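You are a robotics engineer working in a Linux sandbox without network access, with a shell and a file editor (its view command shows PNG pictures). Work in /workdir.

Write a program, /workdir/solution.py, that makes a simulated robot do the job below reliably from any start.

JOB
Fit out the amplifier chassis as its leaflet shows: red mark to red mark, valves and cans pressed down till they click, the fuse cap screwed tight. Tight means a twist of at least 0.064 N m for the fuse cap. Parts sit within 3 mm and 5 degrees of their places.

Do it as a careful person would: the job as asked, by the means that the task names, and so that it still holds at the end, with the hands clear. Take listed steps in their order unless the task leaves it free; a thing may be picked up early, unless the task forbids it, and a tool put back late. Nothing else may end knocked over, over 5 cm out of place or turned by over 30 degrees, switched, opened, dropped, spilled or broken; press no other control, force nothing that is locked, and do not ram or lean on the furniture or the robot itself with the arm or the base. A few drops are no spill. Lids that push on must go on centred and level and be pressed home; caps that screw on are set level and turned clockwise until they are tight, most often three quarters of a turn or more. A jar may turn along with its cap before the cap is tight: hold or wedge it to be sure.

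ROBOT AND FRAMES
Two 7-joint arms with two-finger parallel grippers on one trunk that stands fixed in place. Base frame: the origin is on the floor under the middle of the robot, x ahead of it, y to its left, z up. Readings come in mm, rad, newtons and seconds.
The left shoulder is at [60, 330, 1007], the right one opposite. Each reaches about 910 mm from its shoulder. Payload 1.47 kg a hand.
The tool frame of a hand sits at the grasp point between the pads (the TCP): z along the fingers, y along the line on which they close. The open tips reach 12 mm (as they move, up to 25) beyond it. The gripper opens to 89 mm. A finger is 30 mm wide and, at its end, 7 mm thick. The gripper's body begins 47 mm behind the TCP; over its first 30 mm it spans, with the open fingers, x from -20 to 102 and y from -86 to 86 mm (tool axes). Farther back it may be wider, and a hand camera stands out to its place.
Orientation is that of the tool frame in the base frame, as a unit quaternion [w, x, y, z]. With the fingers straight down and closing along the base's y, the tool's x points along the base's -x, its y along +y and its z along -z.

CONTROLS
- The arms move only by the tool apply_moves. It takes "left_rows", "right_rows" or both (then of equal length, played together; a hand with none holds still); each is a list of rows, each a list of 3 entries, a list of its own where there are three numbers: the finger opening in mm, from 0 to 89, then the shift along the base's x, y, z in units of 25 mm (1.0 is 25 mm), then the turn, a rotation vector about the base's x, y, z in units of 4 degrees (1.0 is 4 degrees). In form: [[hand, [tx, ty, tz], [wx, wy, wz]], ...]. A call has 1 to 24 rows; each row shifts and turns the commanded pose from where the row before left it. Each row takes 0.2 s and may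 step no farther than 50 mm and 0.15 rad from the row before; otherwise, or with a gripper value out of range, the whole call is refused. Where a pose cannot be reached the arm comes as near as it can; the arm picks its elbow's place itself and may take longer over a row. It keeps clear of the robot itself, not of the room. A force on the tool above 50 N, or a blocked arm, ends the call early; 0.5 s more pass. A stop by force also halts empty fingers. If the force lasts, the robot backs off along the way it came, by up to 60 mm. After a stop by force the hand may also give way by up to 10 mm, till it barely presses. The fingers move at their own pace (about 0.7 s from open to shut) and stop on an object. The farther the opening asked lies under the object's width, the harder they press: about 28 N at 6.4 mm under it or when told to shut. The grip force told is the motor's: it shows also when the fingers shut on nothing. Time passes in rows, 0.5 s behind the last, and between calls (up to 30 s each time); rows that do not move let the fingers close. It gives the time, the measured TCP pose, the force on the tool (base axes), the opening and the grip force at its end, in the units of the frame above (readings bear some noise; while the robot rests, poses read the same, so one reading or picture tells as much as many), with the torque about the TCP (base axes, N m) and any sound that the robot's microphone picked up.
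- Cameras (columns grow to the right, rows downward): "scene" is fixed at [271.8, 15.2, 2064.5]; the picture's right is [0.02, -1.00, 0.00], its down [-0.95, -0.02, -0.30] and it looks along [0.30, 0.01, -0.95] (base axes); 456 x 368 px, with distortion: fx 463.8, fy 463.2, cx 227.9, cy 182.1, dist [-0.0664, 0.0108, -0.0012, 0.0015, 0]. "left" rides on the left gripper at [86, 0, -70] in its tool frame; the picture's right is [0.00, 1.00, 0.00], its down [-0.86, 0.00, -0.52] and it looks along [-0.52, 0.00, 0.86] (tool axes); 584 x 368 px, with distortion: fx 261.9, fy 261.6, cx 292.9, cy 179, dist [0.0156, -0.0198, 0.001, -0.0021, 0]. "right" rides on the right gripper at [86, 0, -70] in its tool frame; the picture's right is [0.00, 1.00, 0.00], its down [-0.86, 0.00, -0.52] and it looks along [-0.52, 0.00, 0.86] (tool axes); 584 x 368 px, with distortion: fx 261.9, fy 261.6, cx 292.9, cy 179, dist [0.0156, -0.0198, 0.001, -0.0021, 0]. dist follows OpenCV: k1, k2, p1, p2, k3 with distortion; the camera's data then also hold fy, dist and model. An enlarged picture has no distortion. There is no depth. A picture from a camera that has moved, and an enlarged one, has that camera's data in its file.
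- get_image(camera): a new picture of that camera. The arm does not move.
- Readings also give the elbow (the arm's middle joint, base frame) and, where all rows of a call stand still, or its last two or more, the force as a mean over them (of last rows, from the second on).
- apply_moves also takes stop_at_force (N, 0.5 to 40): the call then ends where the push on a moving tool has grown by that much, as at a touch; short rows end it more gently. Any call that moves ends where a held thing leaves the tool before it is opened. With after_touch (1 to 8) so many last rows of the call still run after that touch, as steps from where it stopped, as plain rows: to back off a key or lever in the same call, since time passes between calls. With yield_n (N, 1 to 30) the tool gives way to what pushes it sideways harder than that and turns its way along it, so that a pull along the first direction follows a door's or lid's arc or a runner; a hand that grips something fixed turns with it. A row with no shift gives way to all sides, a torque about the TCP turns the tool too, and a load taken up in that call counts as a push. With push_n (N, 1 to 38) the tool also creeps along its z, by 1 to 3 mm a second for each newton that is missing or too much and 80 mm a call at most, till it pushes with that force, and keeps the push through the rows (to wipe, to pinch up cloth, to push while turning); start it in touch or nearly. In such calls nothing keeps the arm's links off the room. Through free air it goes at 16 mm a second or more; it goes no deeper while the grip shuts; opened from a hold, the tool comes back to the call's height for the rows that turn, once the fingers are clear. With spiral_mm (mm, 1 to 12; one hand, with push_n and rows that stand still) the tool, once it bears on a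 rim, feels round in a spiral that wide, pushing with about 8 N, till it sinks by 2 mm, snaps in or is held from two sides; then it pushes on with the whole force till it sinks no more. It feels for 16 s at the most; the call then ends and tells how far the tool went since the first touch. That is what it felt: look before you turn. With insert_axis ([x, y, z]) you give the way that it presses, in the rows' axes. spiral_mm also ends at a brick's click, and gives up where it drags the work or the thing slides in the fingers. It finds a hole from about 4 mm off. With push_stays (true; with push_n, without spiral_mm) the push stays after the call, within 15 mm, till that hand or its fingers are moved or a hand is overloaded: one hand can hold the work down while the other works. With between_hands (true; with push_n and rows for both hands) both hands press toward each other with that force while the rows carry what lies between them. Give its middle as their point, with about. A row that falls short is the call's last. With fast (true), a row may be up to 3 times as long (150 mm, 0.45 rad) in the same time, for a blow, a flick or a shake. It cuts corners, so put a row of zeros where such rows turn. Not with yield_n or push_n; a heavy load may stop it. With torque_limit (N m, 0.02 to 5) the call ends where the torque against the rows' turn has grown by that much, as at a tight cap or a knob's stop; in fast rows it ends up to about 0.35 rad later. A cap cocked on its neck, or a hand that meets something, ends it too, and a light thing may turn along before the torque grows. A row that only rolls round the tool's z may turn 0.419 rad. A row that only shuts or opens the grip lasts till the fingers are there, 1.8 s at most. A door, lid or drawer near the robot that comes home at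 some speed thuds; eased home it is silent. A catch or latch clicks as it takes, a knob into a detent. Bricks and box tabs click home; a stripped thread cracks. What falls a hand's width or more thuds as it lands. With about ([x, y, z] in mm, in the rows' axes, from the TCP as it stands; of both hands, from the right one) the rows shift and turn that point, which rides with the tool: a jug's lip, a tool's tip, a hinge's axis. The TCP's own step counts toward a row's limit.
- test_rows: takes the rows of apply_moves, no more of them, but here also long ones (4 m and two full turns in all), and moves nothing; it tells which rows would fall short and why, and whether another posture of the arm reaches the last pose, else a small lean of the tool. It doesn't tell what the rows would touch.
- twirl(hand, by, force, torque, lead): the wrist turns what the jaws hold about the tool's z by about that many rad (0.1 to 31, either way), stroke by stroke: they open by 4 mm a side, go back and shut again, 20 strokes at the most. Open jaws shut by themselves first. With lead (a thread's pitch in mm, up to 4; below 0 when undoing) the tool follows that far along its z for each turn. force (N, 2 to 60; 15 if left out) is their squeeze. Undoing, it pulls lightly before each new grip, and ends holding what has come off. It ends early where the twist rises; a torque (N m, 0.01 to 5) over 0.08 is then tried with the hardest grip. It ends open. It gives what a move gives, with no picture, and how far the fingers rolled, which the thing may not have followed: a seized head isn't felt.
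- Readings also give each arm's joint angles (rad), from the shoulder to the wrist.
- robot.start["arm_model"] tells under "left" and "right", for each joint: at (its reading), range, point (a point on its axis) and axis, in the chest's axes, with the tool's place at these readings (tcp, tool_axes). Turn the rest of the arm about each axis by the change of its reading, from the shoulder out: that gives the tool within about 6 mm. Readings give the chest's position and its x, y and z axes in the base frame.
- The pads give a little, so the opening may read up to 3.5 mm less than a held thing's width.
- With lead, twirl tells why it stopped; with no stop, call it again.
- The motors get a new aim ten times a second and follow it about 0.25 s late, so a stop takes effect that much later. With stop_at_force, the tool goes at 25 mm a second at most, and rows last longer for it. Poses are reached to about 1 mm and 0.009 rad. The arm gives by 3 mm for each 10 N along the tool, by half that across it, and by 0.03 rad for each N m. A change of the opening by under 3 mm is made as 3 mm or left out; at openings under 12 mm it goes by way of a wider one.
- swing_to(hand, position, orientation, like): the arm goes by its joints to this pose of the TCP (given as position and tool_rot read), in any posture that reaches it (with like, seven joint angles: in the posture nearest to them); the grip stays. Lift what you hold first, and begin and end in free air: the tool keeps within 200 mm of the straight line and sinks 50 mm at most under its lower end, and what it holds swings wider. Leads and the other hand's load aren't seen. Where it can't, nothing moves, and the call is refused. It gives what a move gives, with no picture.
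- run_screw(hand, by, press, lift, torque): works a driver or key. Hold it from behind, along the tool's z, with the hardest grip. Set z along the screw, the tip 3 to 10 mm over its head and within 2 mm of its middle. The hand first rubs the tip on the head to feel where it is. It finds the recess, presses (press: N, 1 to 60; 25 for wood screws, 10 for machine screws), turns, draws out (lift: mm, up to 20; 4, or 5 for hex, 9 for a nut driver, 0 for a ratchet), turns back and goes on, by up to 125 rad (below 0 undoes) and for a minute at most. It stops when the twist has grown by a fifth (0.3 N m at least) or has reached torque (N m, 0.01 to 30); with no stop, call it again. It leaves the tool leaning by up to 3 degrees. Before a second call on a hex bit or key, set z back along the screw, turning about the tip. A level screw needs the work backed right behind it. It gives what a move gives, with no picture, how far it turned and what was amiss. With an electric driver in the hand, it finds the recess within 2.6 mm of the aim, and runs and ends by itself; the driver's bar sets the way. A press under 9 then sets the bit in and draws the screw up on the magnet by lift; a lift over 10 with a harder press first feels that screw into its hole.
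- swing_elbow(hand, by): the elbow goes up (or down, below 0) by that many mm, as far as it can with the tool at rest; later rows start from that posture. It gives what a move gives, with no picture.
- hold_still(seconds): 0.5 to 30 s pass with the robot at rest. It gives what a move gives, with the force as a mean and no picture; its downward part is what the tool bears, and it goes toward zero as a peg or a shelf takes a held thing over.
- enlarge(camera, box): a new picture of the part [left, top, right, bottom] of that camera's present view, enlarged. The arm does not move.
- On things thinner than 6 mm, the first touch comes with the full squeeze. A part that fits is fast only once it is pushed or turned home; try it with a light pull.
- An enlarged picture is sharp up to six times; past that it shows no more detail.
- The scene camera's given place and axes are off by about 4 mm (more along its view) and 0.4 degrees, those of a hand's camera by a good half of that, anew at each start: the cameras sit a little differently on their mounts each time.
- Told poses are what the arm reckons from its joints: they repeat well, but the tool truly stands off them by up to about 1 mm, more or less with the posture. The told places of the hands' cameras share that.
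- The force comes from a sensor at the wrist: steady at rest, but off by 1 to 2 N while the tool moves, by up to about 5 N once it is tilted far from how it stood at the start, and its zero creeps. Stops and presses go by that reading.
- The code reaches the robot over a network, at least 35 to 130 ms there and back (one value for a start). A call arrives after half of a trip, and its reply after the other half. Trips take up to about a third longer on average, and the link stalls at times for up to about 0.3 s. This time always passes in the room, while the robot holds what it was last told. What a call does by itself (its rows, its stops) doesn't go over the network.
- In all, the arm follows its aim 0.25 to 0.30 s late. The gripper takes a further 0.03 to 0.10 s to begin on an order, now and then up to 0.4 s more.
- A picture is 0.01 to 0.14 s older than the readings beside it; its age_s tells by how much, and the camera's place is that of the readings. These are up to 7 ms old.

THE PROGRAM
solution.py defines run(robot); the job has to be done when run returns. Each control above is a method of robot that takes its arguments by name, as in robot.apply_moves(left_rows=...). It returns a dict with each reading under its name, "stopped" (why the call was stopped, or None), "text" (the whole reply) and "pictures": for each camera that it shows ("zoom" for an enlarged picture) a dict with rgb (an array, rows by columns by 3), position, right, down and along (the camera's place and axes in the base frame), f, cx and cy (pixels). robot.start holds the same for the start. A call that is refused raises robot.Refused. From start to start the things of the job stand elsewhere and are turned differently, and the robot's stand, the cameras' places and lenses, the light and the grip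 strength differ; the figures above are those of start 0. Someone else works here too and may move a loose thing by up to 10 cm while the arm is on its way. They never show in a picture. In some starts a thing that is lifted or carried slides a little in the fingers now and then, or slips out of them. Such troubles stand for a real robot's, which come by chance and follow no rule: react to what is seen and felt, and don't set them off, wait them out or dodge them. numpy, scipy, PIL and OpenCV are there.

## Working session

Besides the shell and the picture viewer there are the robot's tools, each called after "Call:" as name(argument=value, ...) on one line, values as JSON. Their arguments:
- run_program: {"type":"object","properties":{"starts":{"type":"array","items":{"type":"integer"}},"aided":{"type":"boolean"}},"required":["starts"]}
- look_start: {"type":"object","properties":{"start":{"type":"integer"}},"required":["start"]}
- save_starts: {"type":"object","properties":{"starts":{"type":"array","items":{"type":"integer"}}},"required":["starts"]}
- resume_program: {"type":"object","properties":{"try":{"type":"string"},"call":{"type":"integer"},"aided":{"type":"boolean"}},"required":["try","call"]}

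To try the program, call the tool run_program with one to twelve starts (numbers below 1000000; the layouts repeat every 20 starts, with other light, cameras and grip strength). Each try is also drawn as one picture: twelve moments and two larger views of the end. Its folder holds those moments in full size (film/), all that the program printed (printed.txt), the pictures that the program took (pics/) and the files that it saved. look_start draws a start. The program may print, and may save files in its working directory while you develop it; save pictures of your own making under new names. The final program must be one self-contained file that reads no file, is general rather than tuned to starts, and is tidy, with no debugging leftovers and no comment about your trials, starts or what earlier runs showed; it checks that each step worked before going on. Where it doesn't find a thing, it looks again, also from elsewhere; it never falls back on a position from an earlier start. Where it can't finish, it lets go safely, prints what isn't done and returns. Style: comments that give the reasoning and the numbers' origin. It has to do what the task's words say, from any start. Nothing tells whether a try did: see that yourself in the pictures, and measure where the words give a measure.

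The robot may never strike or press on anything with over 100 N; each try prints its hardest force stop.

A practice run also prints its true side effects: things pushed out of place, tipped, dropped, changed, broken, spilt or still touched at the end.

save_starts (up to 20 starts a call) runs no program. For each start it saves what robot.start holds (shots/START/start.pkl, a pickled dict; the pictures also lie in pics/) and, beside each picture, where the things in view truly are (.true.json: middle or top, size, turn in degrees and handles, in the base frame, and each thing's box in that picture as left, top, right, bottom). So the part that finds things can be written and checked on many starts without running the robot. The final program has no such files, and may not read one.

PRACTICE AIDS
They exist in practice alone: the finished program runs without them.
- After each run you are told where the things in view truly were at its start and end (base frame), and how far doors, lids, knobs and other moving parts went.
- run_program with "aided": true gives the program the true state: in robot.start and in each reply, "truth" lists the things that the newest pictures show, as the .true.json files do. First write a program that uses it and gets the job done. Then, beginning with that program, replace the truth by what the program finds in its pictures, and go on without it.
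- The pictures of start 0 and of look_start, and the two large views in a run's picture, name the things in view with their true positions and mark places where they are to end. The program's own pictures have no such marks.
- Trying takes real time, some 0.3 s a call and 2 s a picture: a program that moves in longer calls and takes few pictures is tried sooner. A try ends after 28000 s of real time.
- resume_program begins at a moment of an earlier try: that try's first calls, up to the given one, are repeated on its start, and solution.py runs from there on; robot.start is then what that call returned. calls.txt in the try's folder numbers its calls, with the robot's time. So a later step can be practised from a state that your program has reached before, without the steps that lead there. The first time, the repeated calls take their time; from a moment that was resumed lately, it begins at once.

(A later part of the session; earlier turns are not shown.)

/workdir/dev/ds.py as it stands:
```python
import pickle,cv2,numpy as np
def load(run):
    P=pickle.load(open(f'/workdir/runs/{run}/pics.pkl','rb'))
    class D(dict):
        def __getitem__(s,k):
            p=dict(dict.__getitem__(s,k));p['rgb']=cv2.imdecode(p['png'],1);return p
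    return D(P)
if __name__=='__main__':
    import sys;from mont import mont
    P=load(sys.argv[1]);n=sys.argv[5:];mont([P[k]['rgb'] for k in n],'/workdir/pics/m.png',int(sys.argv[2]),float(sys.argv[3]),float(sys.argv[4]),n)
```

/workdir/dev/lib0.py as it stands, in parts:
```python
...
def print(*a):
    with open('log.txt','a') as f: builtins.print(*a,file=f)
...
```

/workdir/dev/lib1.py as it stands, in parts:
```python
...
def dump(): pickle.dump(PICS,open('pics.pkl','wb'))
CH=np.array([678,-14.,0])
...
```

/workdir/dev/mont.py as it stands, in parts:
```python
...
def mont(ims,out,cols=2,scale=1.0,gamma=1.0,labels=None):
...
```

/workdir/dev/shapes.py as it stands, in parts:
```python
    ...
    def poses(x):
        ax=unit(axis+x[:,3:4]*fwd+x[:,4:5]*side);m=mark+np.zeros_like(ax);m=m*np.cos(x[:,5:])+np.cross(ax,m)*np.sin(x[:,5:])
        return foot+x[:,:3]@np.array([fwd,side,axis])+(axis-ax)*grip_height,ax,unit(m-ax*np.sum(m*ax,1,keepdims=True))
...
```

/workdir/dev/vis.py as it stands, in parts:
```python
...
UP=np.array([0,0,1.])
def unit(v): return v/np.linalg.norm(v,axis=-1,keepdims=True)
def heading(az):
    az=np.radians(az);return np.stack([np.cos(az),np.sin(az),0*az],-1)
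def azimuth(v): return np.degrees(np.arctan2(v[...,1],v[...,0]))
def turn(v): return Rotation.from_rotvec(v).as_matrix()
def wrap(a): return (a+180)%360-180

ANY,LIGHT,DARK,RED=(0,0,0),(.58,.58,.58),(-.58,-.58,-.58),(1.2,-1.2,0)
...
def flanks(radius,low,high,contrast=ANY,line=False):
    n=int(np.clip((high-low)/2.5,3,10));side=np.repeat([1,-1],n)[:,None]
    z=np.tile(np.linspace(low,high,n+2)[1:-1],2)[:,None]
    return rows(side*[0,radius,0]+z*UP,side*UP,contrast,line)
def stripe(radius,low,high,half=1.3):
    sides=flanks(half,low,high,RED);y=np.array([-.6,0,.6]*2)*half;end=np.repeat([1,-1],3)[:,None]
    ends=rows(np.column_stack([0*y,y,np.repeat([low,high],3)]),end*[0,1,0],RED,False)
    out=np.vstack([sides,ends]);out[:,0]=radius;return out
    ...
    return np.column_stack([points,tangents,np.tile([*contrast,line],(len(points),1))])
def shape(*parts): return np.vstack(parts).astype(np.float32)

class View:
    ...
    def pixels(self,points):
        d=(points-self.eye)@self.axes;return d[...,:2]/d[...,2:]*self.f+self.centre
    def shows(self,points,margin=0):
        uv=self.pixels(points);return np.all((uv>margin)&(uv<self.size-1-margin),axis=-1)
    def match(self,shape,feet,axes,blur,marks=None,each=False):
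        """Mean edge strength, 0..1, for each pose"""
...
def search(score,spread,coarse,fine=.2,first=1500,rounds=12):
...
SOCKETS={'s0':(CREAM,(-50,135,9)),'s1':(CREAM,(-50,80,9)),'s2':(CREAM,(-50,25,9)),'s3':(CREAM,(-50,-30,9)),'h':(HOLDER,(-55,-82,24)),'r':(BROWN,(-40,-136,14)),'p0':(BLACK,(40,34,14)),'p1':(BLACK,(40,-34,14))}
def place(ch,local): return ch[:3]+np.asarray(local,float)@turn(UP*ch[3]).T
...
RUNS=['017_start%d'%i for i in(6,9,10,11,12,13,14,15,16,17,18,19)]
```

View /workdir/pics/m.png

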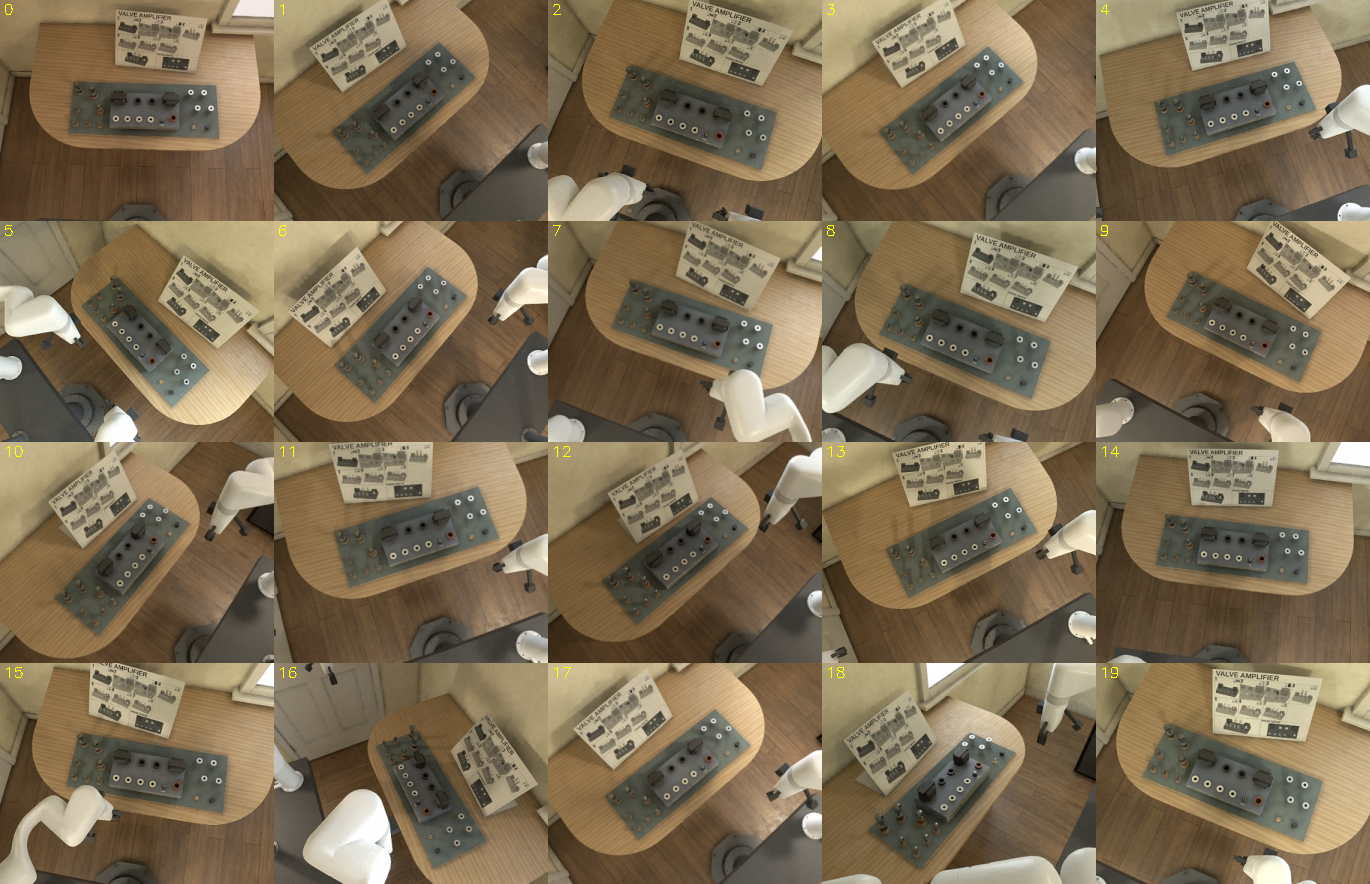

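```bash
cd /workdir; cat > dev/v2.py <<'E'
from dataclasses import dataclass
import cv2
import numpy as np
from scipy.optimize import least_squares
from scipy.spatial.transform import Rotation
from vis import UP,unit,heading,azimuth,turn,wrap,ANY,LIGHT,DARK,RED,rim,flanks,stripe,rows,shape,View,search,SOCKETS,place,line_up,calibrate,draw,RUNS
WARM=(.9,0,-.9)
def ray(view,uv): return np.c_[(uv-view.centre)/view.f,np.ones(len(uv))]@view.axes.T
def spot_chassis(view):
    grey=cv2.GaussianBlur(view.tone.mean(2),(0,0),.7)
    around=[cv2.warpAffine(grey,np.c_[np.eye(2),3.4*heading(a)[:2]],None,borderMode=cv2.BORDER_REPLICATE) for a in np.arange(0,360,45.)]
    ring=np.sort(around,0)[1]-grey
    v,u=np.nonzero(ring==cv2.dilate(ring,np.ones((7,7))))
    best=np.argsort(-ring[v,u])[:40];r=ray(view,np.c_[u,v][best]);r/=-r[:,2:]
    out=[]
    for a in r:
        for b in r:
            if a is b or np.allclose(a,b):continue
            depth=165/np.linalg.norm(a-b)
            if not 500<view.eye[2]-depth<1050:continue
            ch=np.r_[view.eye+depth*a,np.radians(azimuth(a-b)-90)]
            out.append(np.r_[place(ch,-np.array(SOCKETS['s0'][1])),ch[3]])
    out=np.array(out);s=chassis_score(view,out,2.5)
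    return out[np.argsort(-s)],np.sort(s)[::-1]
def chassis_score(view,poses,blur):
    f=heading(np.degrees(poses[:,3]));l=np.cross(UP,f)
    return np.mean([view.match(s,poses[:,:3]+x*f+y*l+z*UP,UP,blur) for s,(x,y,z) in SOCKETS.values()],0)
def fit_chassis(view,ch):
    basis=np.eye(4);d=unit(ch[:3]-view.eye);a=unit(np.cross(d,view.axes[:,0]));basis[:3,:3]=[a,np.cross(d,a),d]
    x,q=search(lambda x,blur:chassis_score(view,ch+x@basis,blur),[2,2,15,.015],2,first=1000)
    return ch+x@basis,q
E
cat > dev/t5.py <<'E'
from v2 import *;from ds import load;import pickle,time
np.set_printoptions(precision=2,suppress=True,linewidth=190)
SC={}
for i in range(20):
    p=dict(pickle.load(open(f'../shots/{i}/start.pkl','rb'))['pictures']['scene'])
    K=np.array([[p['f'],0,p['cx']],[0,p['fy'],p['cy']],[0,0,1]]);K2=K.copy();K2[0,0]=K2[1,1]=p['f']=p['f']*.963
    p['rgb']=cv2.undistort(p['rgb'],K,p['dist'],None,K2)
    run='017_start%d'%i;t=time.time()
    if run in RUNS:P=load(run);p=P['Sfull']
    c,s=spot_chassis(View(p));far=np.linalg.norm(c[:,:2]-c[0,:2],axis=1)>20
    print(i,c[0]-[678,-14.4,798,0],s[0].round(2),s[far][0].round(2),len(c),end=' ')
    if run in RUNS:
        ch,q=fit_chassis(View(P['S3']),c[0]);print(ch[:3]-[678,-14.4,798],np.degrees(ch[3]).round(2),q.round(2),end=' ');SC[run]=ch
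    print('%.1fs'%(time.time()-t))
pickle.dump(SC,open('sc.pkl','wb'))
E
cd dev; python3 t5.py
```

```text
0 [-0.06  2.54 -9.66  0.  ] 0.73 0.49 178 0.1s
1 [-1.08 -2.62 12.49 -0.02] 0.71 0.47 142 0.1s
2 [-0.42 -7.03  1.54  0.02] 0.75 0.5 230 0.1s
3 [ 6.71 -2.54 -6.42  0.01] 0.7 0.46 134 0.1s
4 [ 2.64 -1.64  9.45 -0.01] 0.74 0.5 172 0.1s
5 [ 7.36  2.19 -7.51  0.  ] 0.72 0.48 180 0.1s
6 [  1.83  -5.   -22.02  -0.  ] 0.76 0.48 200 [-1.88 -1.84  0.85] -0.3 0.79 0.4s
7 [ 0.69  5.26 -8.21  0.  ] 0.73 0.49 162 0.1s
8 [-1.23 -0.22 -2.77 -0.  ] 0.75 0.5 170 0.1s
9 [  9.35   7.5  -15.16  -0.  ] 0.77 0.51 194 [ 7.36  5.53 -7.41] -0.14 0.79 0.3s
10 [  7.99   4.79 -10.42  -0.01] 0.76 0.51 158 [ 7.3   5.65 -9.04] 0.19 0.78 0.3s
11 [ 6.86 10.34 -6.52  0.  ] 0.75 0.49 148 [ 6.58  9.98 -5.77] -0.05 0.77 0.3s
12 [ 10.75  -2.93 -17.23   0.01] 0.73 0.5 162 [ 6.19 -0.9  -4.59] 0.1 0.76 0.3s
13 [-3.18  4.09  3.45 -0.01] 0.77 0.5 182 [-3.3   4.66  6.63] -0.14 0.79 0.3s
14 [-0.39  9.27  2.04  0.01] 0.77 0.52 182 [ 0.8   7.59 -0.39] -0.3 0.78 0.3s
15 [-5.27 -5.63 -6.64  0.01] 0.8 0.52 204 [-5.37 -5.79 -6.  ] 0.45 0.79 0.3s
16 [ 6.72 -8.85 -0.54 -0.  ] 0.77 0.51 186 [ 8.31 -6.47 -6.62] -0.34 0.78 0.3s
17 [-10.5   -4.29  10.88  -0.02] 0.72 0.47 138 [-8.9  -5.51 -2.94] -0.62 0.77 0.3s
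18 [-12.5    9.49  14.88  -0.  ] 0.71 0.49 184 [-7.63  0.52  3.94] -0.19 0.77 0.3s
19 [ 5.04  4.22 -1.15  0.02] 0.77 0.51 264 [3.98 2.28 2.24] 0.3 0.8 0.3s
```

```bash
cd /workdir; cat >> dev/v2.py <<'E'
def lifted(s,dz): s=s.copy();s[:,2]+=dz;return s
def cork(r,h): return shape(rim(r,0,WARM,90),rim(r,h,WARM,50,90),rim(r,h,WARM,50,-90))
def octal(r,colour,top): return shape(rim(r,0,colour),flanks(r,0,18),rim(r,18),rim(r-2.7,24.1,LIGHT,100),flanks(r-.4,20,top-15,line=True),rim(r-2.7,top-18.5,ANY,180)[::2])
BODY=dict(
 power=shape(rim(16,0),flanks(16,0,18),rim(16,18),rim(13.2,24.1,LIGHT,110),flanks(15.6,20,70,line=True)[::2]),
 rect=shape(rim(15,0),flanks(15,0,18),rim(15,18),rim(12.4,24.1,LIGHT,110),rim(12.5,51.5,LIGHT,60,line=True),flanks(14.6,20,55,line=True)[::2]),
 small=shape(rim(8.7,6,LIGHT,100,line=True),rim(8.7,30.3,LIGHT,75,line=True),flanks(10.3,1,34,line=True),rim(9.8,.3)),
 can=shape(rim(13.37,0),flanks(13.37,0,53),flanks(13.37,0,15),rim(13.37,53,ANY,180)[::2]),
 cap=shape(rim(11.25,0,DARK),flanks(11.25,0,14),rim(11.25,26,ANY,180)),
 fuse=shape(rim(3,.3),flanks(3,.3,6.5),rim(3,6.5,LIGHT,45,line=True),flanks(3,6.2,24.5,LIGHT),rim(2.5,32,ANY,180)[::2]))
REST=dict(power=15,rect=15,small=10,can=0,cap=0,fuse=0)
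STAND=dict(
 power=shape(lifted(cork(18.04,15),-15),rim(16,0,(-1.2,0,.3)),rim(16,18),rim(13.2,24.1,LIGHT,90),rim(13.2,73.5,ANY,180)[::2],rim(15.3,77,ANY,90,180)),
 rect=shape(lifted(cork(18.04,15),-15),rim(15,0),rim(15,18),rim(12.4,24.1,LIGHT,90),rim(12.5,51.5,ANY,180)[::2],rim(14.3,56,ANY,90,180)),
 small=shape(lifted(cork(12.98,10),-10),rim(9.8,.3),rim(8.7,30.3,ANY,180)[::2],rim(10,35,ANY,90,180)),
 can=shape(rim(13.37,53,LIGHT,180),rim(5.87,53,DARK,180),rim(13.37,0)),
 cap=shape(rim(11.25,0,DARK,90),rim(11.25,26,DARK,90,180),flanks(11.25,0,26,DARK)[::2]),
 fuse=shape(cork(9,12),rim(9,12,WARM,40,180),rim(2.5,32,ANY,180)[::3]))
E
cat > dev/t6.py <<'E'
from v2 import *;from ds import load;import pickle,time,sys
from multiprocessing import Pool
np.set_printoptions(precision=2,suppress=True,linewidth=190)
SC=pickle.load(open('sc.pkl','rb'));CH=np.array([678,-14.4,798,0])
TRUE=[('fuse',608,-254),('cap',608,-324),('can',773,-239),('can',773,-304),('can',693,-269),('can',693,-334),('small',608,321),('small',608,261),('small',608,201),('small',678,321),('power',783,316),('power',763,241),('rect',683,206)]
def align(v,seen,true):
    R=turn(UP*(true[3]-seen[3]));v.eye=R@(v.eye-seen[:3])+true[:3];v.axes=R@v.axes
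def job(run):
    P=load(run);out=[];t=time.time()
    for n,c in(('Sl',(698,270)),('Sr',(698,-290))):
        v=View(P[n]);align(v,SC[run],CH);g=np.arange(-130,130,2.5);X,Y=np.meshgrid(g+c[0],g+c[1],indexing='ij');G=np.stack([X,Y,0*X+748],-1)
        free=((abs(X-678)>93)|(abs(Y+14)>173))&v.shows(G,10)
        for k,s in STAND.items():
            m=np.zeros(X.shape,np.float32);m[free]=v.match(s,G[free]+UP*REST[k],UP,1.3)
            pk=np.nonzero(m==cv2.dilate(m,np.ones((7,7))));o=np.argsort(-m[pk])[:8]
            for p in G[pk][o]:
                p=p+UP*REST[k];x,q=search(lambda x,b:v.match(s,p+np.c_[x,0*x[:,0]],UP,b),[1,1],1,.5,60,4)
                out.append((k,p[:2]+x,q))
    return out,time.time()-t
if __name__=='__main__':
    cv2.setNumThreads(1);O=Pool(2).map(job,RUNS);print(O[0][1])
    for k in STAND:
        good=[];bad=[];conf=[];E=[]
        for run,(o,_) in zip(RUNS,O):
            for kk,x,y in TRUE:
                if kk!=k:continue
                near=[(q,p-[x,y]) for a,p,q in o if a==k and np.linalg.norm(p-[x,y])<4];q,e=max(near,key=lambda a:a[0]) if near else (0,np.zeros(2));good.append(q);E.append(e)
                r=max([(qq,a) for a,p,qq in o if a!=k and np.linalg.norm(p-[x,y])<20]+[(0,'')]);conf.append((round(q-r[0],2),r[1],run[9:]))
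            b=max([(q.round(2),tuple(p.round()),run[9:]) for a,p,q in o if a==k and min(np.linalg.norm(p-t[1:]) for t in TRUE)>20]+[(0,)]);bad.append(b)
        print(k,'q min/med %.2f %.2f'%(min(good),np.median(good)),'err',abs(np.array(E)).max(0),'rival',sorted(conf)[:4],'false',sorted(bad)[-3:])
E
cd dev; python3 t6.py | sed 's/np.float32//g;s/np.float64//g'
```

```text
1.4928085803985596
power q min/med 0.39 0.45 err [1.72 1.5 ] rival [((-0.02), 'rect', '10'), ((-0.02), 'rect', '12'), ((-0.02), 'rect', '12'), ((-0.02), 'rect', '16')] false [((0.26), ((803.0), (321.0)), '6'), ((0.27), ((764.0), (302.0)), '15'), ((0.27), ((784.0), (284.0)), '16')]
rect q min/med 0.44 0.50 err [1.45 1.37] rival [((0.02), 'can', '10'), ((0.05), 'can', '12'), ((0.06), 'can', '11'), ((0.06), 'can', '13')] false [((0.33), ((761.0), (-222.0)), '18'), ((0.33), ((807.0), (328.0)), '13'), ((0.34), ((772.0), (260.0)), '16')]
small q min/med 0.43 0.46 err [1.28 1.68] rival [((-0.02), 'cap', '16'), ((0.03), 'cap', '16'), ((0.04), 'cap', '16'), ((0.04), 'cap', '16')] false [((0.31), ((769.0), (299.0)), '16'), ((0.31), ((786.0), (244.0)), '6'), ((0.32), ((717.0), (178.0)), '18')]
can q min/med 0.73 0.78 err [1.   1.29] rival [((0.44), 'small', '16'), ((0.44), 'small', '18'), ((0.45), 'cap', '17'), ((0.45), 'small', '16')] false [((0.37), ((665.0), (193.0)), '15'), ((0.37), ((744.0), (225.0)), '14'), ((0.4), ((799.0), (349.0)), '16')]
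cap q min/med 0.60 0.66 err [0.51 1.52] rival [((0.35), 'small', '16'), ((0.35), 'small', '19'), ((0.36), 'small', '15'), ((0.38), 'small', '11')] false [((0.42), ((806.0), (351.0)), '19'), ((0.45), ((733.0), (-201.0)), '18'), ((0.53), ((803.0), (346.0)), '16')]
fuse q min/med 0.47 0.48 err [0.9  2.21] rival [((0.12), 'cap', '15'), ((0.14), 'cap', '19'), ((0.14), 'small', '9'), ((0.15), 'cap', '14')] false [((0.24), ((653.0), (-185.0)), '10'), ((0.29), ((646.0), (-184.0)), '18'), ((0.3), ((820.0), (360.0)), '16')]
```

```bash
cd /workdir/dev; cat > t7.py <<'E'
from t6 import *;from mont import mont
ims=[]
for run in['017_start16','017_start10','017_start18','017_start9']:
    P=load(run);p=P['Sl'];v=View(p);align(v,SC[run],CH)
    for k,x,y in[TRUE[i] for i in(10,12,6)]:
        f=np.array([x,y,748+REST[k]]);c=v.pixels(f+UP*25);z=3.;M=np.array([[z,0,110-z*c[0]],[0,z,110-z*c[1]]]);M[:,2]+=20
        im=cv2.warpAffine(p['rgb'],M,(260,260),flags=cv2.INTER_CUBIC);ims.append(im.copy())
        side=unit(np.cross(UP,v.eye-f));F=np.stack([np.cross(side,UP),side,UP])
        for u in v.pixels(STAND[k][:,:3]@F+f):cv2.circle(im,tuple(np.round((M@[*u,1])*8).astype(int)),8,(0,255,0),-1,cv2.LINE_AA,3)
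        ims.append(im)
mont(ims,'../pics/m.png',6,1,.7)
E
python3 t7.py
```

```text
(no output)
```

View /workdir/pics/m.png

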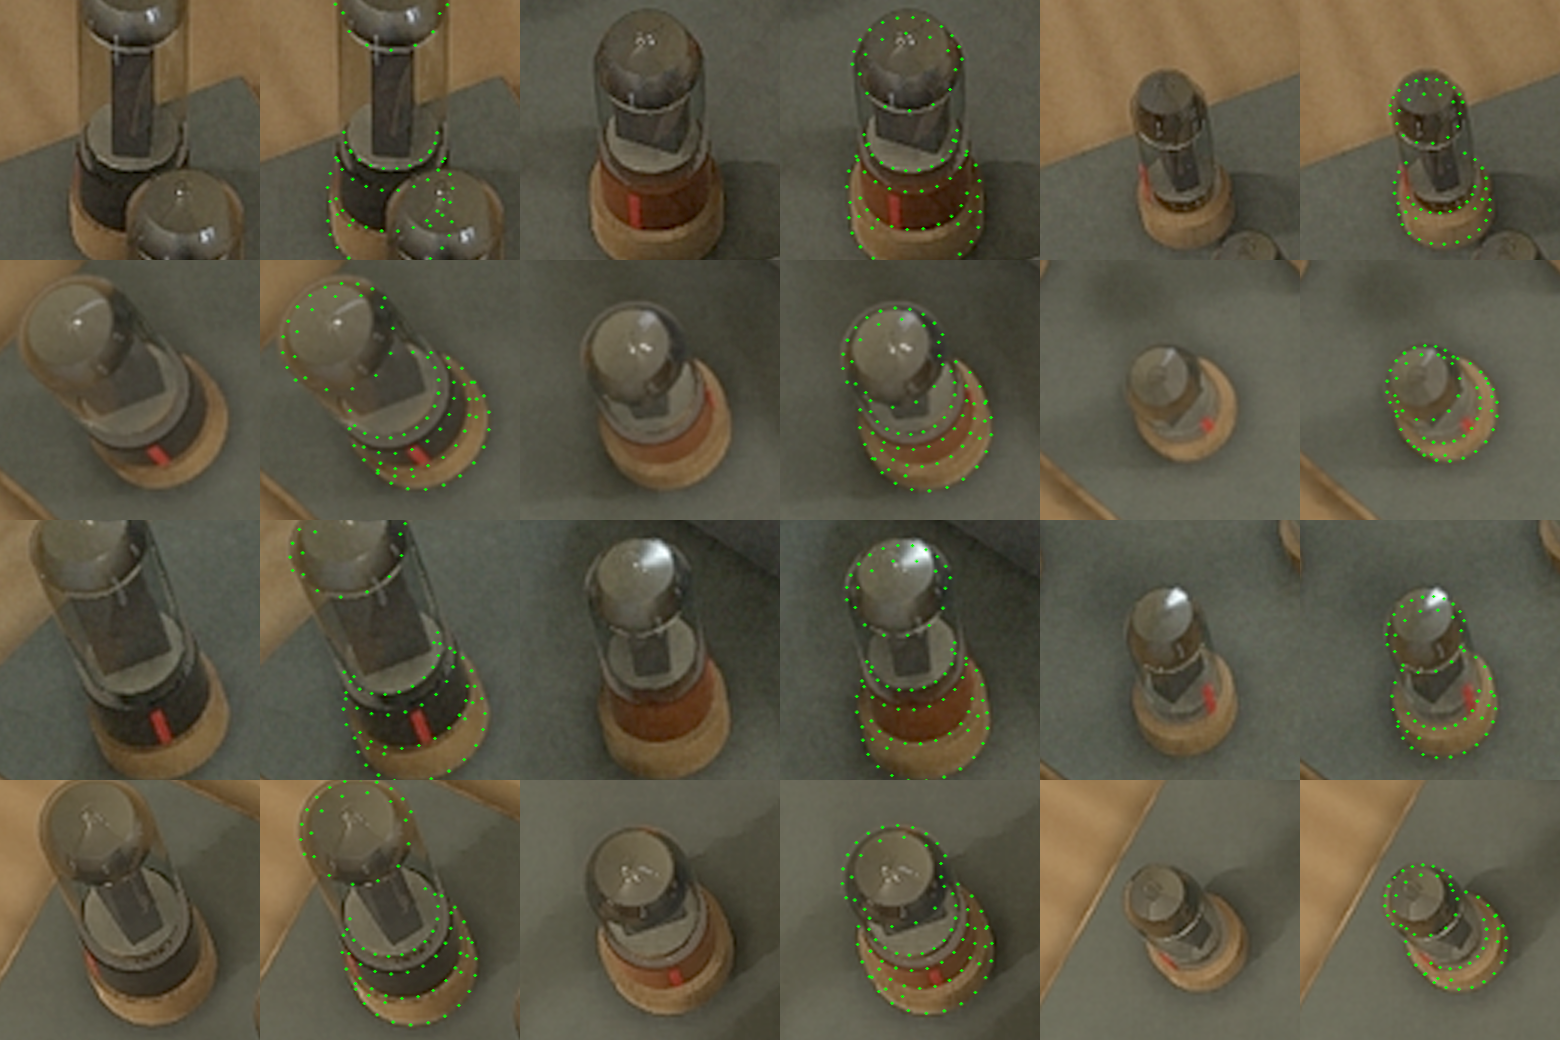

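```bash
cd /workdir/dev; cat >> v2.py <<'E'
PALE=(-1.2,1.2,0);COOL=(-.9,0,.9)
def cork(r,h): return shape(rim(r,-h,WARM,90),rim(r,0,WARM,22,90),rim(r,0,WARM,22,-90))
STAND.update(
 power=shape(cork(18.04,15),rim(16,0,PALE,90),rim(16,18,LIGHT,45),rim(13.2,24.1,LIGHT,45)),
 rect=shape(cork(18.04,15),rim(15,18,PALE,90),rim(15,0,DARK,45),rim(12.4,24.1,LIGHT,45)),
 small=shape(cork(12.98,10),rim(10.2,0,COOL,90),rim(8.7,30.3,LIGHT,45,line=True)),
 can=shape(rim(13.37,53,LIGHT,180),rim(5.87,53,DARK,180)),
 fuse=shape(rim(9,0,WARM,90),rim(9,12,WARM,90,180),rim(3.2,12,COOL,90)))
E
python3 t6.py | sed 's/np.float32//g;s/np.float64//g'
```

```text
1.1654794216156006
power q min/med 0.30 0.42 err [1.71 1.31] rival [((-0.11), 'can', '16'), ((-0.06), 'rect', '18'), ((-0.05), 'rect', '6'), ((-0.04), 'can', '9')] false [((0.21), ((805.0), (324.0)), '17'), ((0.21), ((806.0), (327.0)), '13'), ((0.35), ((660.0), (-191.0)), '18')]
rect q min/med 0.37 0.47 err [1.18 1.47] rival [((-0.0), 'can', '10'), ((0.02), 'can', '12'), ((0.02), 'can', '18'), ((0.03), 'can', '13')] false [((0.22), ((807.0), (325.0)), '17'), ((0.22), ((807.0), (365.0)), '16'), ((0.33), ((662.0), (-194.0)), '18')]
small q min/med 0.34 0.44 err [1.28 1.73] rival [((-0.1), 'cap', '16'), ((-0.06), 'can', '12'), ((-0.05), 'cap', '16'), ((-0.04), 'can', '6')] false [((0.19), ((668.0), (-190.0)), '12'), ((0.21), ((787.0), (245.0)), '6'), ((0.38), ((655.0), (-190.0)), '18')]
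can q min/med 0.82 0.88 err [0.92 1.29] rival [((0.55), 'cap', '17'), ((0.56), 'cap', '10'), ((0.57), 'cap', '10'), ((0.57), 'cap', '12')] false [((0.4), ((759.0), (318.0)), '10'), ((0.42), ((665.0), (193.0)), '15'), ((0.42), ((744.0), (225.0)), '14')]
cap q min/med 0.60 0.66 err [0.51 1.52] rival [((0.42), 'rect', '18'), ((0.45), 'rect', '15'), ((0.49), 'rect', '19'), ((0.49), 'rect', '9')] false [((0.42), ((806.0), (351.0)), '19'), ((0.45), ((733.0), (-201.0)), '18'), ((0.53), ((803.0), (346.0)), '16')]
fuse q min/med 0.44 0.49 err [0.68 2.02] rival [((0.15), 'cap', '14'), ((0.15), 'cap', '15'), ((0.18), 'cap', '19'), ((0.19), 'cap', '13')] false [((0.21), ((649.0), (-187.0)), '6'), ((0.22), ((657.0), (-194.0)), '10'), ((0.3), ((671.0), (-202.0)), '18')]
```

```bash
cd /workdir/dev; cat > t8.py <<'E'
from t6 import *
OCT=shape(cork(18.04,15),rim(15.5,0,DARK,60),rim(12.8,24.1,LIGHT,60))
def redness(v,pts):
    t=cv2.remap(v.tone,v.pixels(pts)[None].astype(np.float32),None,cv2.INTER_LINEAR)[0];return np.median(t[:,0]-t[:,1])
for run in RUNS:
    P=load(run);v=View(P['Sl']);align(v,SC[run],CH);print(run[9:],end=' ')
    for k,x,y in TRUE[10:]:
        p=np.array([x,y,763.]);d,q=search(lambda x,b:v.match(OCT,p+np.c_[x,0*x[:,0]],UP,b),[2,2],1,.5,200,4);p[:2]+=d
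        a=heading(azimuth(v.eye-p)+np.linspace(-60,60,13))
        print('|',d.round(1),'q %.2f base %.2f cork %.2f  low %.2f high %.2f'%(q,redness(v,p+15.5*a+UP*9),redness(v,p+18*a-UP*5),v.match(shape(rim(16,0,PALE)),p[None],UP,.5)[0],v.match(shape(rim(15,18,PALE)),p[None],UP,.5)[0]),end=' ')
    print()
E
python3 t8.py
```

```text
6 | [-1.  -0.8] q 0.46 base 0.12 cork 0.25  low 0.18 high 0.19 | [-0.7 -0.7] q 0.52 base 0.16 cork 0.26  low 0.13 high 0.24 | [-2.2  0.1] q 0.42 base 0.32 cork 0.18  low 0.00 high 0.03 
9 | [-0.1 -0.3] q 0.56 base 0.11 cork 0.30  low 0.18 high 0.20 | [-0.3 -0.2] q 0.53 base 0.13 cork 0.28  low 0.14 high 0.24 | [0.4 0.5] q 0.53 base 0.48 cork 0.30  low 0.00 high 0.45 
10 | [ 0.5 -0.4] q 0.51 base 0.12 cork 0.27  low 0.17 high 0.20 | [ 0.3 -0.1] q 0.52 base 0.13 cork 0.28  low 0.12 high 0.20 | [ 1.3 -1. ] q 0.44 base 0.50 cork 0.27  low 0.00 high 0.47 
11 | [0.6 0.4] q 0.52 base 0.12 cork 0.26  low 0.13 high 0.19 | [0.2 0.3] q 0.54 base 0.12 cork 0.26  low 0.13 high 0.20 | [1.2 0.1] q 0.46 base 0.43 cork 0.26  low 0.00 high 0.41 
12 | [ 0.2 -1. ] q 0.53 base 0.11 cork 0.29  low 0.16 high 0.21 | [ 0.3 -0.8] q 0.52 base 0.13 cork 0.29  low 0.11 high 0.26 | [ 0.8 -1.4] q 0.47 base 0.52 cork 0.30  low 0.00 high 0.43 
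13 | [-0.2 -0.8] q 0.52 base 0.12 cork 0.27  low 0.17 high 0.19 | [-0.4 -0.5] q 0.54 base 0.13 cork 0.28  low 0.13 high 0.20 | [-1.4  0.8] q 0.45 base 0.34 cork 0.23  low 0.00 high 0.19 
14 | [0.2 0.5] q 0.60 base 0.04 cork 0.23  low 0.17 high 0.15 | [0.1 0.4] q 0.60 base 0.05 cork 0.23  low 0.15 high 0.14 | [1.  0.8] q 0.56 base 0.50 cork 0.24  low 0.00 high 0.45 
15 | [-0.8 -1.6] q 0.59 base 0.09 cork 0.28  low 0.17 high 0.20 | [-0.8 -1.1] q 0.55 base 0.12 cork 0.26  low 0.11 high 0.20 | [ 0.5 -0.1] q 0.53 base 0.46 cork 0.28  low 0.00 high 0.46 
16 | [ 0.3 -1.6] q 0.45 base 0.07 cork 0.25  low 0.11 high 0.12 | [ 0.6 -1.5] q 0.61 base 0.08 cork 0.25  low 0.12 high 0.12 | [ 0.3 -0.3] q 0.61 base 0.54 cork 0.28  low 0.00 high 0.29 
17 | [-2.6 -0.8] q 0.41 base 0.21 cork 0.19  low 0.04 high 0.14 | [-0.7 -0.5] q 0.43 base 0.15 cork 0.24  low 0.15 high 0.20 | [-2.3 -0.8] q 0.41 base 0.30 cork 0.13  low 0.00 high 0.00 
18 | [-1.1 -0.7] q 0.61 base 0.07 cork 0.26  low 0.16 high 0.19 | [-0.8 -0.6] q 0.63 base 0.07 cork 0.26  low 0.08 high 0.14 | [ 0.6 -1.3] q 0.59 base 0.55 cork 0.27  low 0.00 high 0.38 
19 | [ 0.2 -0.5] q 0.61 base 0.05 cork 0.25  low 0.18 high 0.11 | [-0.1 -0.4] q 0.57 base 0.05 cork 0.22  low 0.14 high 0.14 | [0.6 0.4] q 0.55 base 0.44 cork 0.24  low 0.00 high 0.44 
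```

```bash
cd /workdir; python3 dev/ds.py 017_start12 4 .62 .7 0fu_above 1fu_above 2po_above 4re_above 0fu_grasp 1fu_grasp 2po_grasp 4re_grasp 5sm_above 9sc_above val160 val188 5sm_grasp 9sc_grasp 5sm_d0 9sc_d0; cat dev/ik.py | head -30; python3 -c "
import pickle;s=pickle.load(open('shots/0/start.pkl','rb'));print(s['arm_model']['left']['range'])"
```

```text
import numpy as np,pickle
from scipy.spatial.transform import Rotation as Rot
from scipy.optimize import least_squares
from reach import ori
np.set_printoptions(precision=2,suppress=True,linewidth=170)
S=pickle.load(open('/workdir/shots/0/start.pkl','rb'))
def fk(h,q):
    m=S['arm_model'][h];R=np.eye(3);t=np.zeros(3);P=[]
    for a,p,ax,qq in zip(m['at'],m['point'],m['axis'],q):
        p=np.array(p);ax=np.array(ax)/np.linalg.norm(ax);P.append(R@p+t+[0,0,1007])
        Ri=Rot.from_rotvec(ax*(qq-a)).as_matrix();t=R@(p-Ri@p)+t;R=R@Ri
    return R@np.array(m['tcp'])+t+[0,0,1007],R@np.array(m['tool_axes']).T,np.array(P)
def ik(h,p,R,like,w=np.array([0,0,1,0,0,0,0])):
    def f(q):
        a,B,_=fk(h,q);return np.r_[(a-p)/10,Rot.from_matrix(B@R.T).as_rotvec()*30,(q-like)*(w*.3+.01)]
    return least_squares(f,like).x
def station(cam,target,th,k=.5,p0=0):
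    cam=np.array(cam,float);d=np.array(target,float)-cam
    R=ori(np.degrees(np.arctan2(d[1],d[0]))*k+p0,th);return cam-R@[86,0,-70],R
if __name__=='__main__':
  for h,sg in(('left',1),('right',-1)):
    qp=ik(h,[520,360*sg,1000],ori(0,10),np.array([0,0,0,1.6,0,1.2,0]));print(h,'park',qp)
    for x,z,th in((410,933,78),(430,925,74),(450,915,72)):
      for y in(sg*90,-sg*90):
        for T in((628,121,820),(638,-150,820)):
            p,R=station([x,-14+y,z],T,th);q=ik(h,p,R,np.array([sg*.9,.7,0,2.4,-sg*.9,-1.1,0]))
            path=np.array([fk(h,qp+(q-qp)*s)[0] for s in np.linspace(0,1,11)])
            print(x,y,T[1],p,q,'elb',fk(h,q)[2][3],'path max x',path[:,0].max().round(),path[np.argmax(path[:,0])])
[[-3.05433, 3.05433], [-2.02458, 2.05949], [-3.05433, 3.05433], [-0.05236, 3.15905], [-3.05433, 3.05433], [-1.65806, 3.10669], [-3.05433, 3.05433]]
```

View /workdir/pics/m.png

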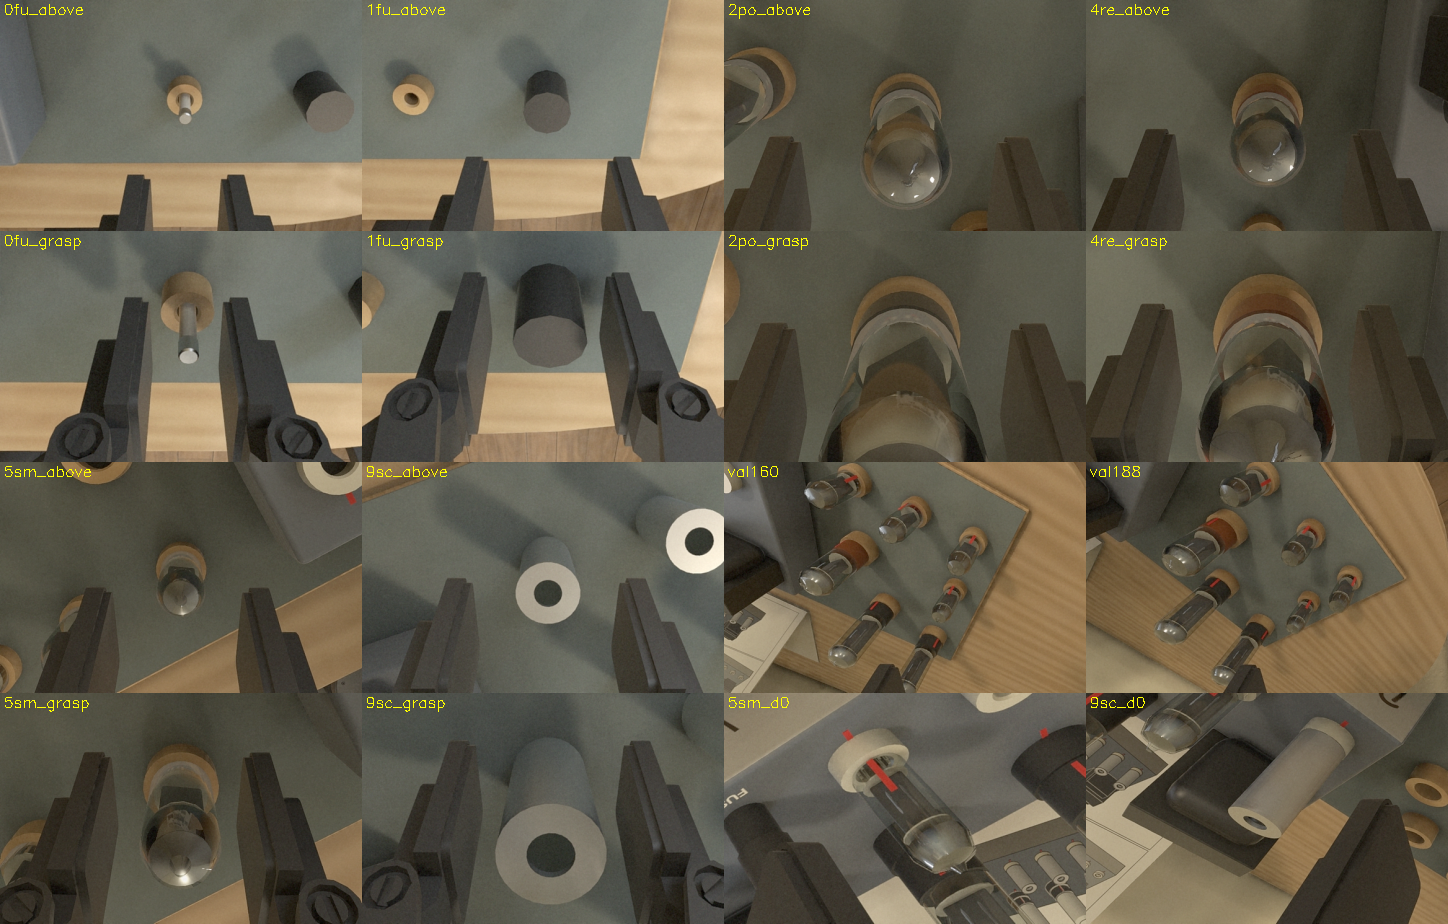

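```bash
cd /workdir/dev; cat >> v2.py <<'E'
STRIPE=dict(power=shape(stripe(16.3,.6,16.2,1.4)),rect=shape(stripe(15.3,.6,16.2,1.4)),small=shape(stripe(10.8,.6,16.2,1.4)))
STAND.update(
 power=shape(cork(18.04,15),rim(16,0,DARK,60),rim(16,18,LIGHT,45),rim(13.2,24.1,LIGHT,60)),
 rect=shape(cork(18.04,15),rim(15,0,DARK,60),rim(15,18,PALE,45),rim(12.4,24.1,LIGHT,60)),
 small=shape(cork(12.98,10),rim(10.2,0,COOL,60),rim(8.7,30.3,LIGHT,45,line=True)))
def locate(v,s,p,reach):
    x,q=search(lambda x,b:v.match(s,p+np.c_[x,0*x[:,0]],UP,b),[reach/2]*2,max(.5,reach/8),.3,int(np.clip(20*reach**2,100,2500)),9);return p+[*x,0],q
E
cat > t9.py <<'E'
from v2 import *;from ds import load;import pickle,time,sys
from multiprocessing import Pool
np.set_printoptions(precision=2,suppress=True,linewidth=190)
CAL=pickle.load(open('cal.pkl','rb'))
N=dict(zip('0fu 1fu 2po 3po 4re 5sm 6sm 7sm 8sm 9sc 10sc 11sc 12sc'.split(),'fuse cap power power rect small small small small can can can can'.split()))
NAME={'fuse':'fuse','cap':'fuse cap','power':'power valve','rect':'rectifier valve','small':'small valve','can':'screening can'}
def job(run):
    P=load(run);out=[]
    for n,k in N.items():
        m,ch=CAL[run,'r' if k in('fuse','cap','can') else 'l']
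        for tag in('_above','_grasp'):
            p=P[n+tag];v=View(p,m);t=min([t for t in p['truth'] if t['name']==NAME[k]],key=lambda t:np.linalg.norm(t['centre'][:2]-p['tcp'][:2]))
            f=np.r_[t['centre'][:2],ch[2]-50+REST[k]];g,q=locate(v,STAND[k],f+[3,-4,0],10)
            far=max(locate(v,STAND[k],f+d,4)[1] for d in([0,12,0],[0,-12,0],[12,0,0],[-12,0,0]))
            qb=v.match(BODY[k],g[None],UP,.5)[0]
            out.append((k,tag,run,n,*((g-f)@np.c_[unit(np.cross(p['R'][:,1],UP)),p['R'][:,1]]),q,far,qb))
        if k in STRIPE:
            for b in('val160','val188'):
                v=View(P[b],m)
                if not v.shows(f,20):continue
                R={kk:locate(v,shape(STAND[kk],BODY[kk]),np.r_[f[:2]+[2,-2],ch[2]-50+REST[kk]],6) for kk in STRIPE};g,q=R[k];riv=max(R[kk][1] for kk in R if kk!=k)
                a=azimuth(v.eye-g)+np.arange(-65,65.1,.5);s=v.match(STRIPE[k],np.tile(g,(len(a),1)),UP,.5,heading(a));i=s.argmax()
                out.append((k,b,run,n,wrap(a[i]+90-t['yaw']),np.linalg.norm(g-f),q,riv,s[i],s[abs(a-a[i])>15].max(),abs(wrap(t['yaw']-90-a.mean()))))
    return out
if __name__=='__main__':
    cv2.setNumThreads(1);O=sum(Pool(2).map(job,RUNS),[])
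    for k in STAND:
        for tag in('_above','_grasp','val160','val188'):
            A=np.array([o[4:] for o in O if o[:2]==(k,tag)])
            if len(A):print(k,tag,len(A),'min',A.min(0),'med',np.median(A,0),'max',A.max(0),'margin %.2f'%(A[:,2]-A[:,3]).min())
    for o in O:
        if o[1][0]=='v' and (abs(o[4])>6 or o[6]-o[7]<.03):print(o[:4],np.array(o[4:]))
E
python3 t9.py | head -60
```

```text
power _above 24 min [-0.94 -0.84  0.38  0.38  0.48] med [0.37 0.57 0.41 0.41 0.51] max [1.57 2.1  0.46 0.46 0.55] margin -0.00
power _grasp 24 min [-0.75 -0.63  0.37  0.37  0.44] med [0.5  0.51 0.38 0.38 0.49] max [1.43 2.21 0.43 0.43 0.53] margin -0.00
power val160 24 min [-2.95  0.06  0.54  0.53  0.57  0.09 23.63] med [-1.39  1.18  0.61  0.58  0.61  0.24 34.72] max [ 1.55  2.29  0.67  0.61  0.64  0.32 45.8 ] margin 0.01
power val188 24 min [-1.49  0.13  0.53  0.53  0.55  0.08 24.61] med [ 0.23  1.05  0.6   0.58  0.61  0.2  34.17] max [ 3.2   2.22  0.66  0.6   0.68  0.34 43.42] margin 0.00
rect _above 12 min [-0.5  -0.22  0.39  0.2   0.42] med [0.63 0.47 0.41 0.41 0.45] max [1.47 1.93 0.46 0.46 0.47] margin 0.00
rect _grasp 12 min [-0.12 -0.27  0.33  0.33  0.39] med [0.7  0.53 0.36 0.36 0.42] max [1.6  2.29 0.39 0.39 0.44] margin 0.00
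rect val160 12 min [-15.54   0.29   0.58   0.5    0.27   0.2   78.26] med [-14.09   1.12   0.63   0.52   0.33   0.22  79.06] max [-13.26   2.11   0.65   0.55   0.39   0.23  79.98] margin 0.08
rect val188 12 min [-3.74  0.3   0.58  0.46  0.52  0.2  53.46] med [-2.83  0.94  0.64  0.5   0.57  0.22 53.99] max [-1.91  1.87  0.65  0.52  0.6   0.24 55.25] margin 0.10
small _above 48 min [-0.98 -0.88  0.4   0.4   0.24] med [0.06 0.52 0.44 0.44 0.3 ] max [1.78 2.35 0.47 0.47 0.37] margin -0.00
small _grasp 48 min [-0.85 -0.72  0.5   0.5   0.31] med [0.29 0.56 0.53 0.53 0.38] max [2.01 2.34 0.56 0.56 0.5 ] margin -0.00
small val160 48 min [-9.13  0.19  0.41  0.21  0.3   0.08  9.68] med [-1.95  1.16  0.49  0.24  0.7   0.12 17.55] max [ 3.35  2.1   0.55  0.27  0.77  0.25 74.13] margin 0.17
small val188 45 min [-4.88  0.1   0.41  0.22  0.65  0.08  4.67] med [ 0.03  1.03  0.5   0.26  0.71  0.13 28.17] max [ 4.17  2.82  0.54  0.3   0.78  0.24 33.61] margin 0.18
can _above 48 min [-1.18 -1.43  0.82  0.82  0.46] med [-0.06  0.34  0.85  0.85  0.58] max [1.4  2.16 0.87 0.87 0.72] margin -0.00
can _grasp 48 min [-1.03 -1.51  0.61  0.61  0.36] med [-0.04  0.36  0.75  0.75  0.44] max [1.62 2.38 0.85 0.85 0.67] margin -0.00
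cap _above 12 min [-0.51 -1.27  0.64  0.64  0.67] med [0.77 0.36 0.68 0.68 0.69] max [1.76 2.16 0.7  0.7  0.71] margin -0.00
cap _grasp 12 min [ 0.05 -1.33  0.65  0.65  0.7 ] med [0.85 0.34 0.68 0.68 0.72] max [2.17 2.02 0.72 0.72 0.73] margin -0.00
fuse _above 12 min [-0.42 -0.98  0.44  0.44  0.47] med [0.63 0.44 0.47 0.47 0.51] max [1.61 2.15 0.49 0.49 0.53] margin 0.00
fuse _grasp 12 min [-0.37 -1.16  0.43  0.17  0.33] med [0.71 0.38 0.46 0.46 0.35] max [1.85 2.08 0.48 0.47 0.37] margin -0.00
('power', 'val160', '017_start6', '3po') [-0.21  0.6   0.58  0.56  0.62  0.1  24.29]
('power', 'val188', '017_start6', '3po') [ 0.68  0.13  0.59  0.57  0.56  0.31 43.18]
('rect', 'val160', '017_start6', '4re') [-13.77   0.42   0.63   0.52   0.33   0.22  78.77]
('small', 'val160', '017_start6', '6sm') [-7.21  0.39  0.52  0.23  0.43  0.11 72.21]
('power', 'val160', '017_start9', '3po') [ 1.55  1.24  0.58  0.57  0.61  0.15 24.05]
('power', 'val188', '017_start9', '3po') [-0.96  0.82  0.59  0.56  0.57  0.34 43.04]
('rect', 'val160', '017_start9', '4re') [-14.11   1.19   0.63   0.52   0.33   0.22  79.11]
('small', 'val160', '017_start9', '6sm') [-7.82  1.24  0.52  0.23  0.33  0.13 72.82]
('power', 'val160', '017_start10', '3po') [ 0.94  1.19  0.61  0.58  0.64  0.09 24.94]
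('power', 'val188', '017_start10', '3po') [-1.08  0.66  0.6   0.58  0.6   0.32 43.42]
('rect', 'val160', '017_start10', '4re') [-13.26   0.29   0.64   0.53   0.34   0.21  78.26]
('small', 'val160', '017_start10', '6sm') [-6.42  0.24  0.54  0.23  0.35  0.13 71.42]
('power', 'val160', '017_start11', '3po') [-1.31  0.67  0.6   0.58  0.63  0.18 24.19]
('power', 'val188', '017_start11', '3po') [ 2.27  1.04  0.59  0.58  0.58  0.3  43.27]
('rect', 'val160', '017_start11', '4re') [-13.85   1.08   0.64   0.53   0.33   0.21  78.85]
('small', 'val160', '017_start11', '6sm') [-7.35  1.2   0.52  0.25  0.38  0.12 72.35]
('power', 'val160', '017_start12', '3po') [-2.54  1.8   0.6   0.59  0.62  0.11 23.96]
('power', 'val188', '017_start12', '3po') [ 1.88  1.39  0.6   0.58  0.6   0.3  42.88]
('rect', 'val160', '017_start12', '4re') [-14.03   0.94   0.65   0.55   0.36   0.22  79.03]
('small', 'val160', '017_start12', '6sm') [-7.5   0.61  0.52  0.27  0.5   0.25 72.5 ]
('power', 'val160', '017_start13', '3po') [-1.92  1.18  0.59  0.56  0.63  0.13 24.08]
('power', 'val188', '017_start13', '3po') [ 2.64  1.3   0.6   0.58  0.58  0.29 43.14]
('rect', 'val160', '017_start13', '4re') [-14.08   1.67   0.63   0.52   0.36   0.23  79.08]
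('small', 'val160', '017_start13', '6sm') [-7.68  1.59  0.52  0.23  0.33  0.13 72.68]
('power', 'val160', '017_start14', '3po') [-2.08  1.39  0.54  0.53  0.6   0.21 23.92]
('power', 'val188', '017_start14', '3po') [ 0.97  0.71  0.53  0.53  0.58  0.32 42.97]
('rect', 'val160', '017_start14', '4re') [-14.23   1.43   0.58   0.5    0.28   0.2   79.23]
('small', 'val160', '017_start14', '6sm') [-7.85  1.03  0.47  0.21  0.33  0.18 72.85]
('power', 'val160', '017_start15', '3po') [-1.46  0.72  0.61  0.59  0.61  0.13 24.54]
('power', 'val188', '017_start15', '3po') [-1.21  0.19  0.59  0.59  0.55  0.33 43.29]
('rect', 'val160', '017_start15', '4re') [-13.31   0.33   0.65   0.54   0.39   0.23  78.31]
('small', 'val160', '017_start15', '6sm') [-6.47  0.26  0.54  0.25  0.36  0.13 71.47]
('power', 'val160', '017_start16', '3po') [-1.11  2.29  0.57  0.56  0.62  0.16 23.89]
('power', 'val188', '017_start16', '3po') [ 2.76  1.53  0.57  0.56  0.58  0.28 42.76]
('rect', 'val160', '017_start16', '4re') [-14.28   2.11   0.62   0.53   0.31   0.23  79.28]
('small', 'val160', '017_start16', '6sm') [-8.08  1.94  0.51  0.25  0.46  0.13 73.08]
('power', 'val160', '017_start17', '3po') [ 0.94  1.51  0.57  0.55  0.63  0.14 23.94]
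('power', 'val188', '017_start17', '3po') [-1.49  1.4   0.56  0.55  0.59  0.31 42.51]
('rect', 'val160', '017_start17', '4re') [-14.98   0.9    0.62   0.5    0.33   0.2   79.98]
('small', 'val160', '017_start17', '6sm') [-9.13  0.69  0.49  0.21  0.3   0.12 74.13]
('power', 'val160', '017_start18', '3po') [-0.89  0.76  0.56  0.54  0.62  0.22 24.11]
('power', 'val188', '017_start18', '3po') [ 3.2   2.21  0.54  0.54  0.57  0.31 43.2 ]
```

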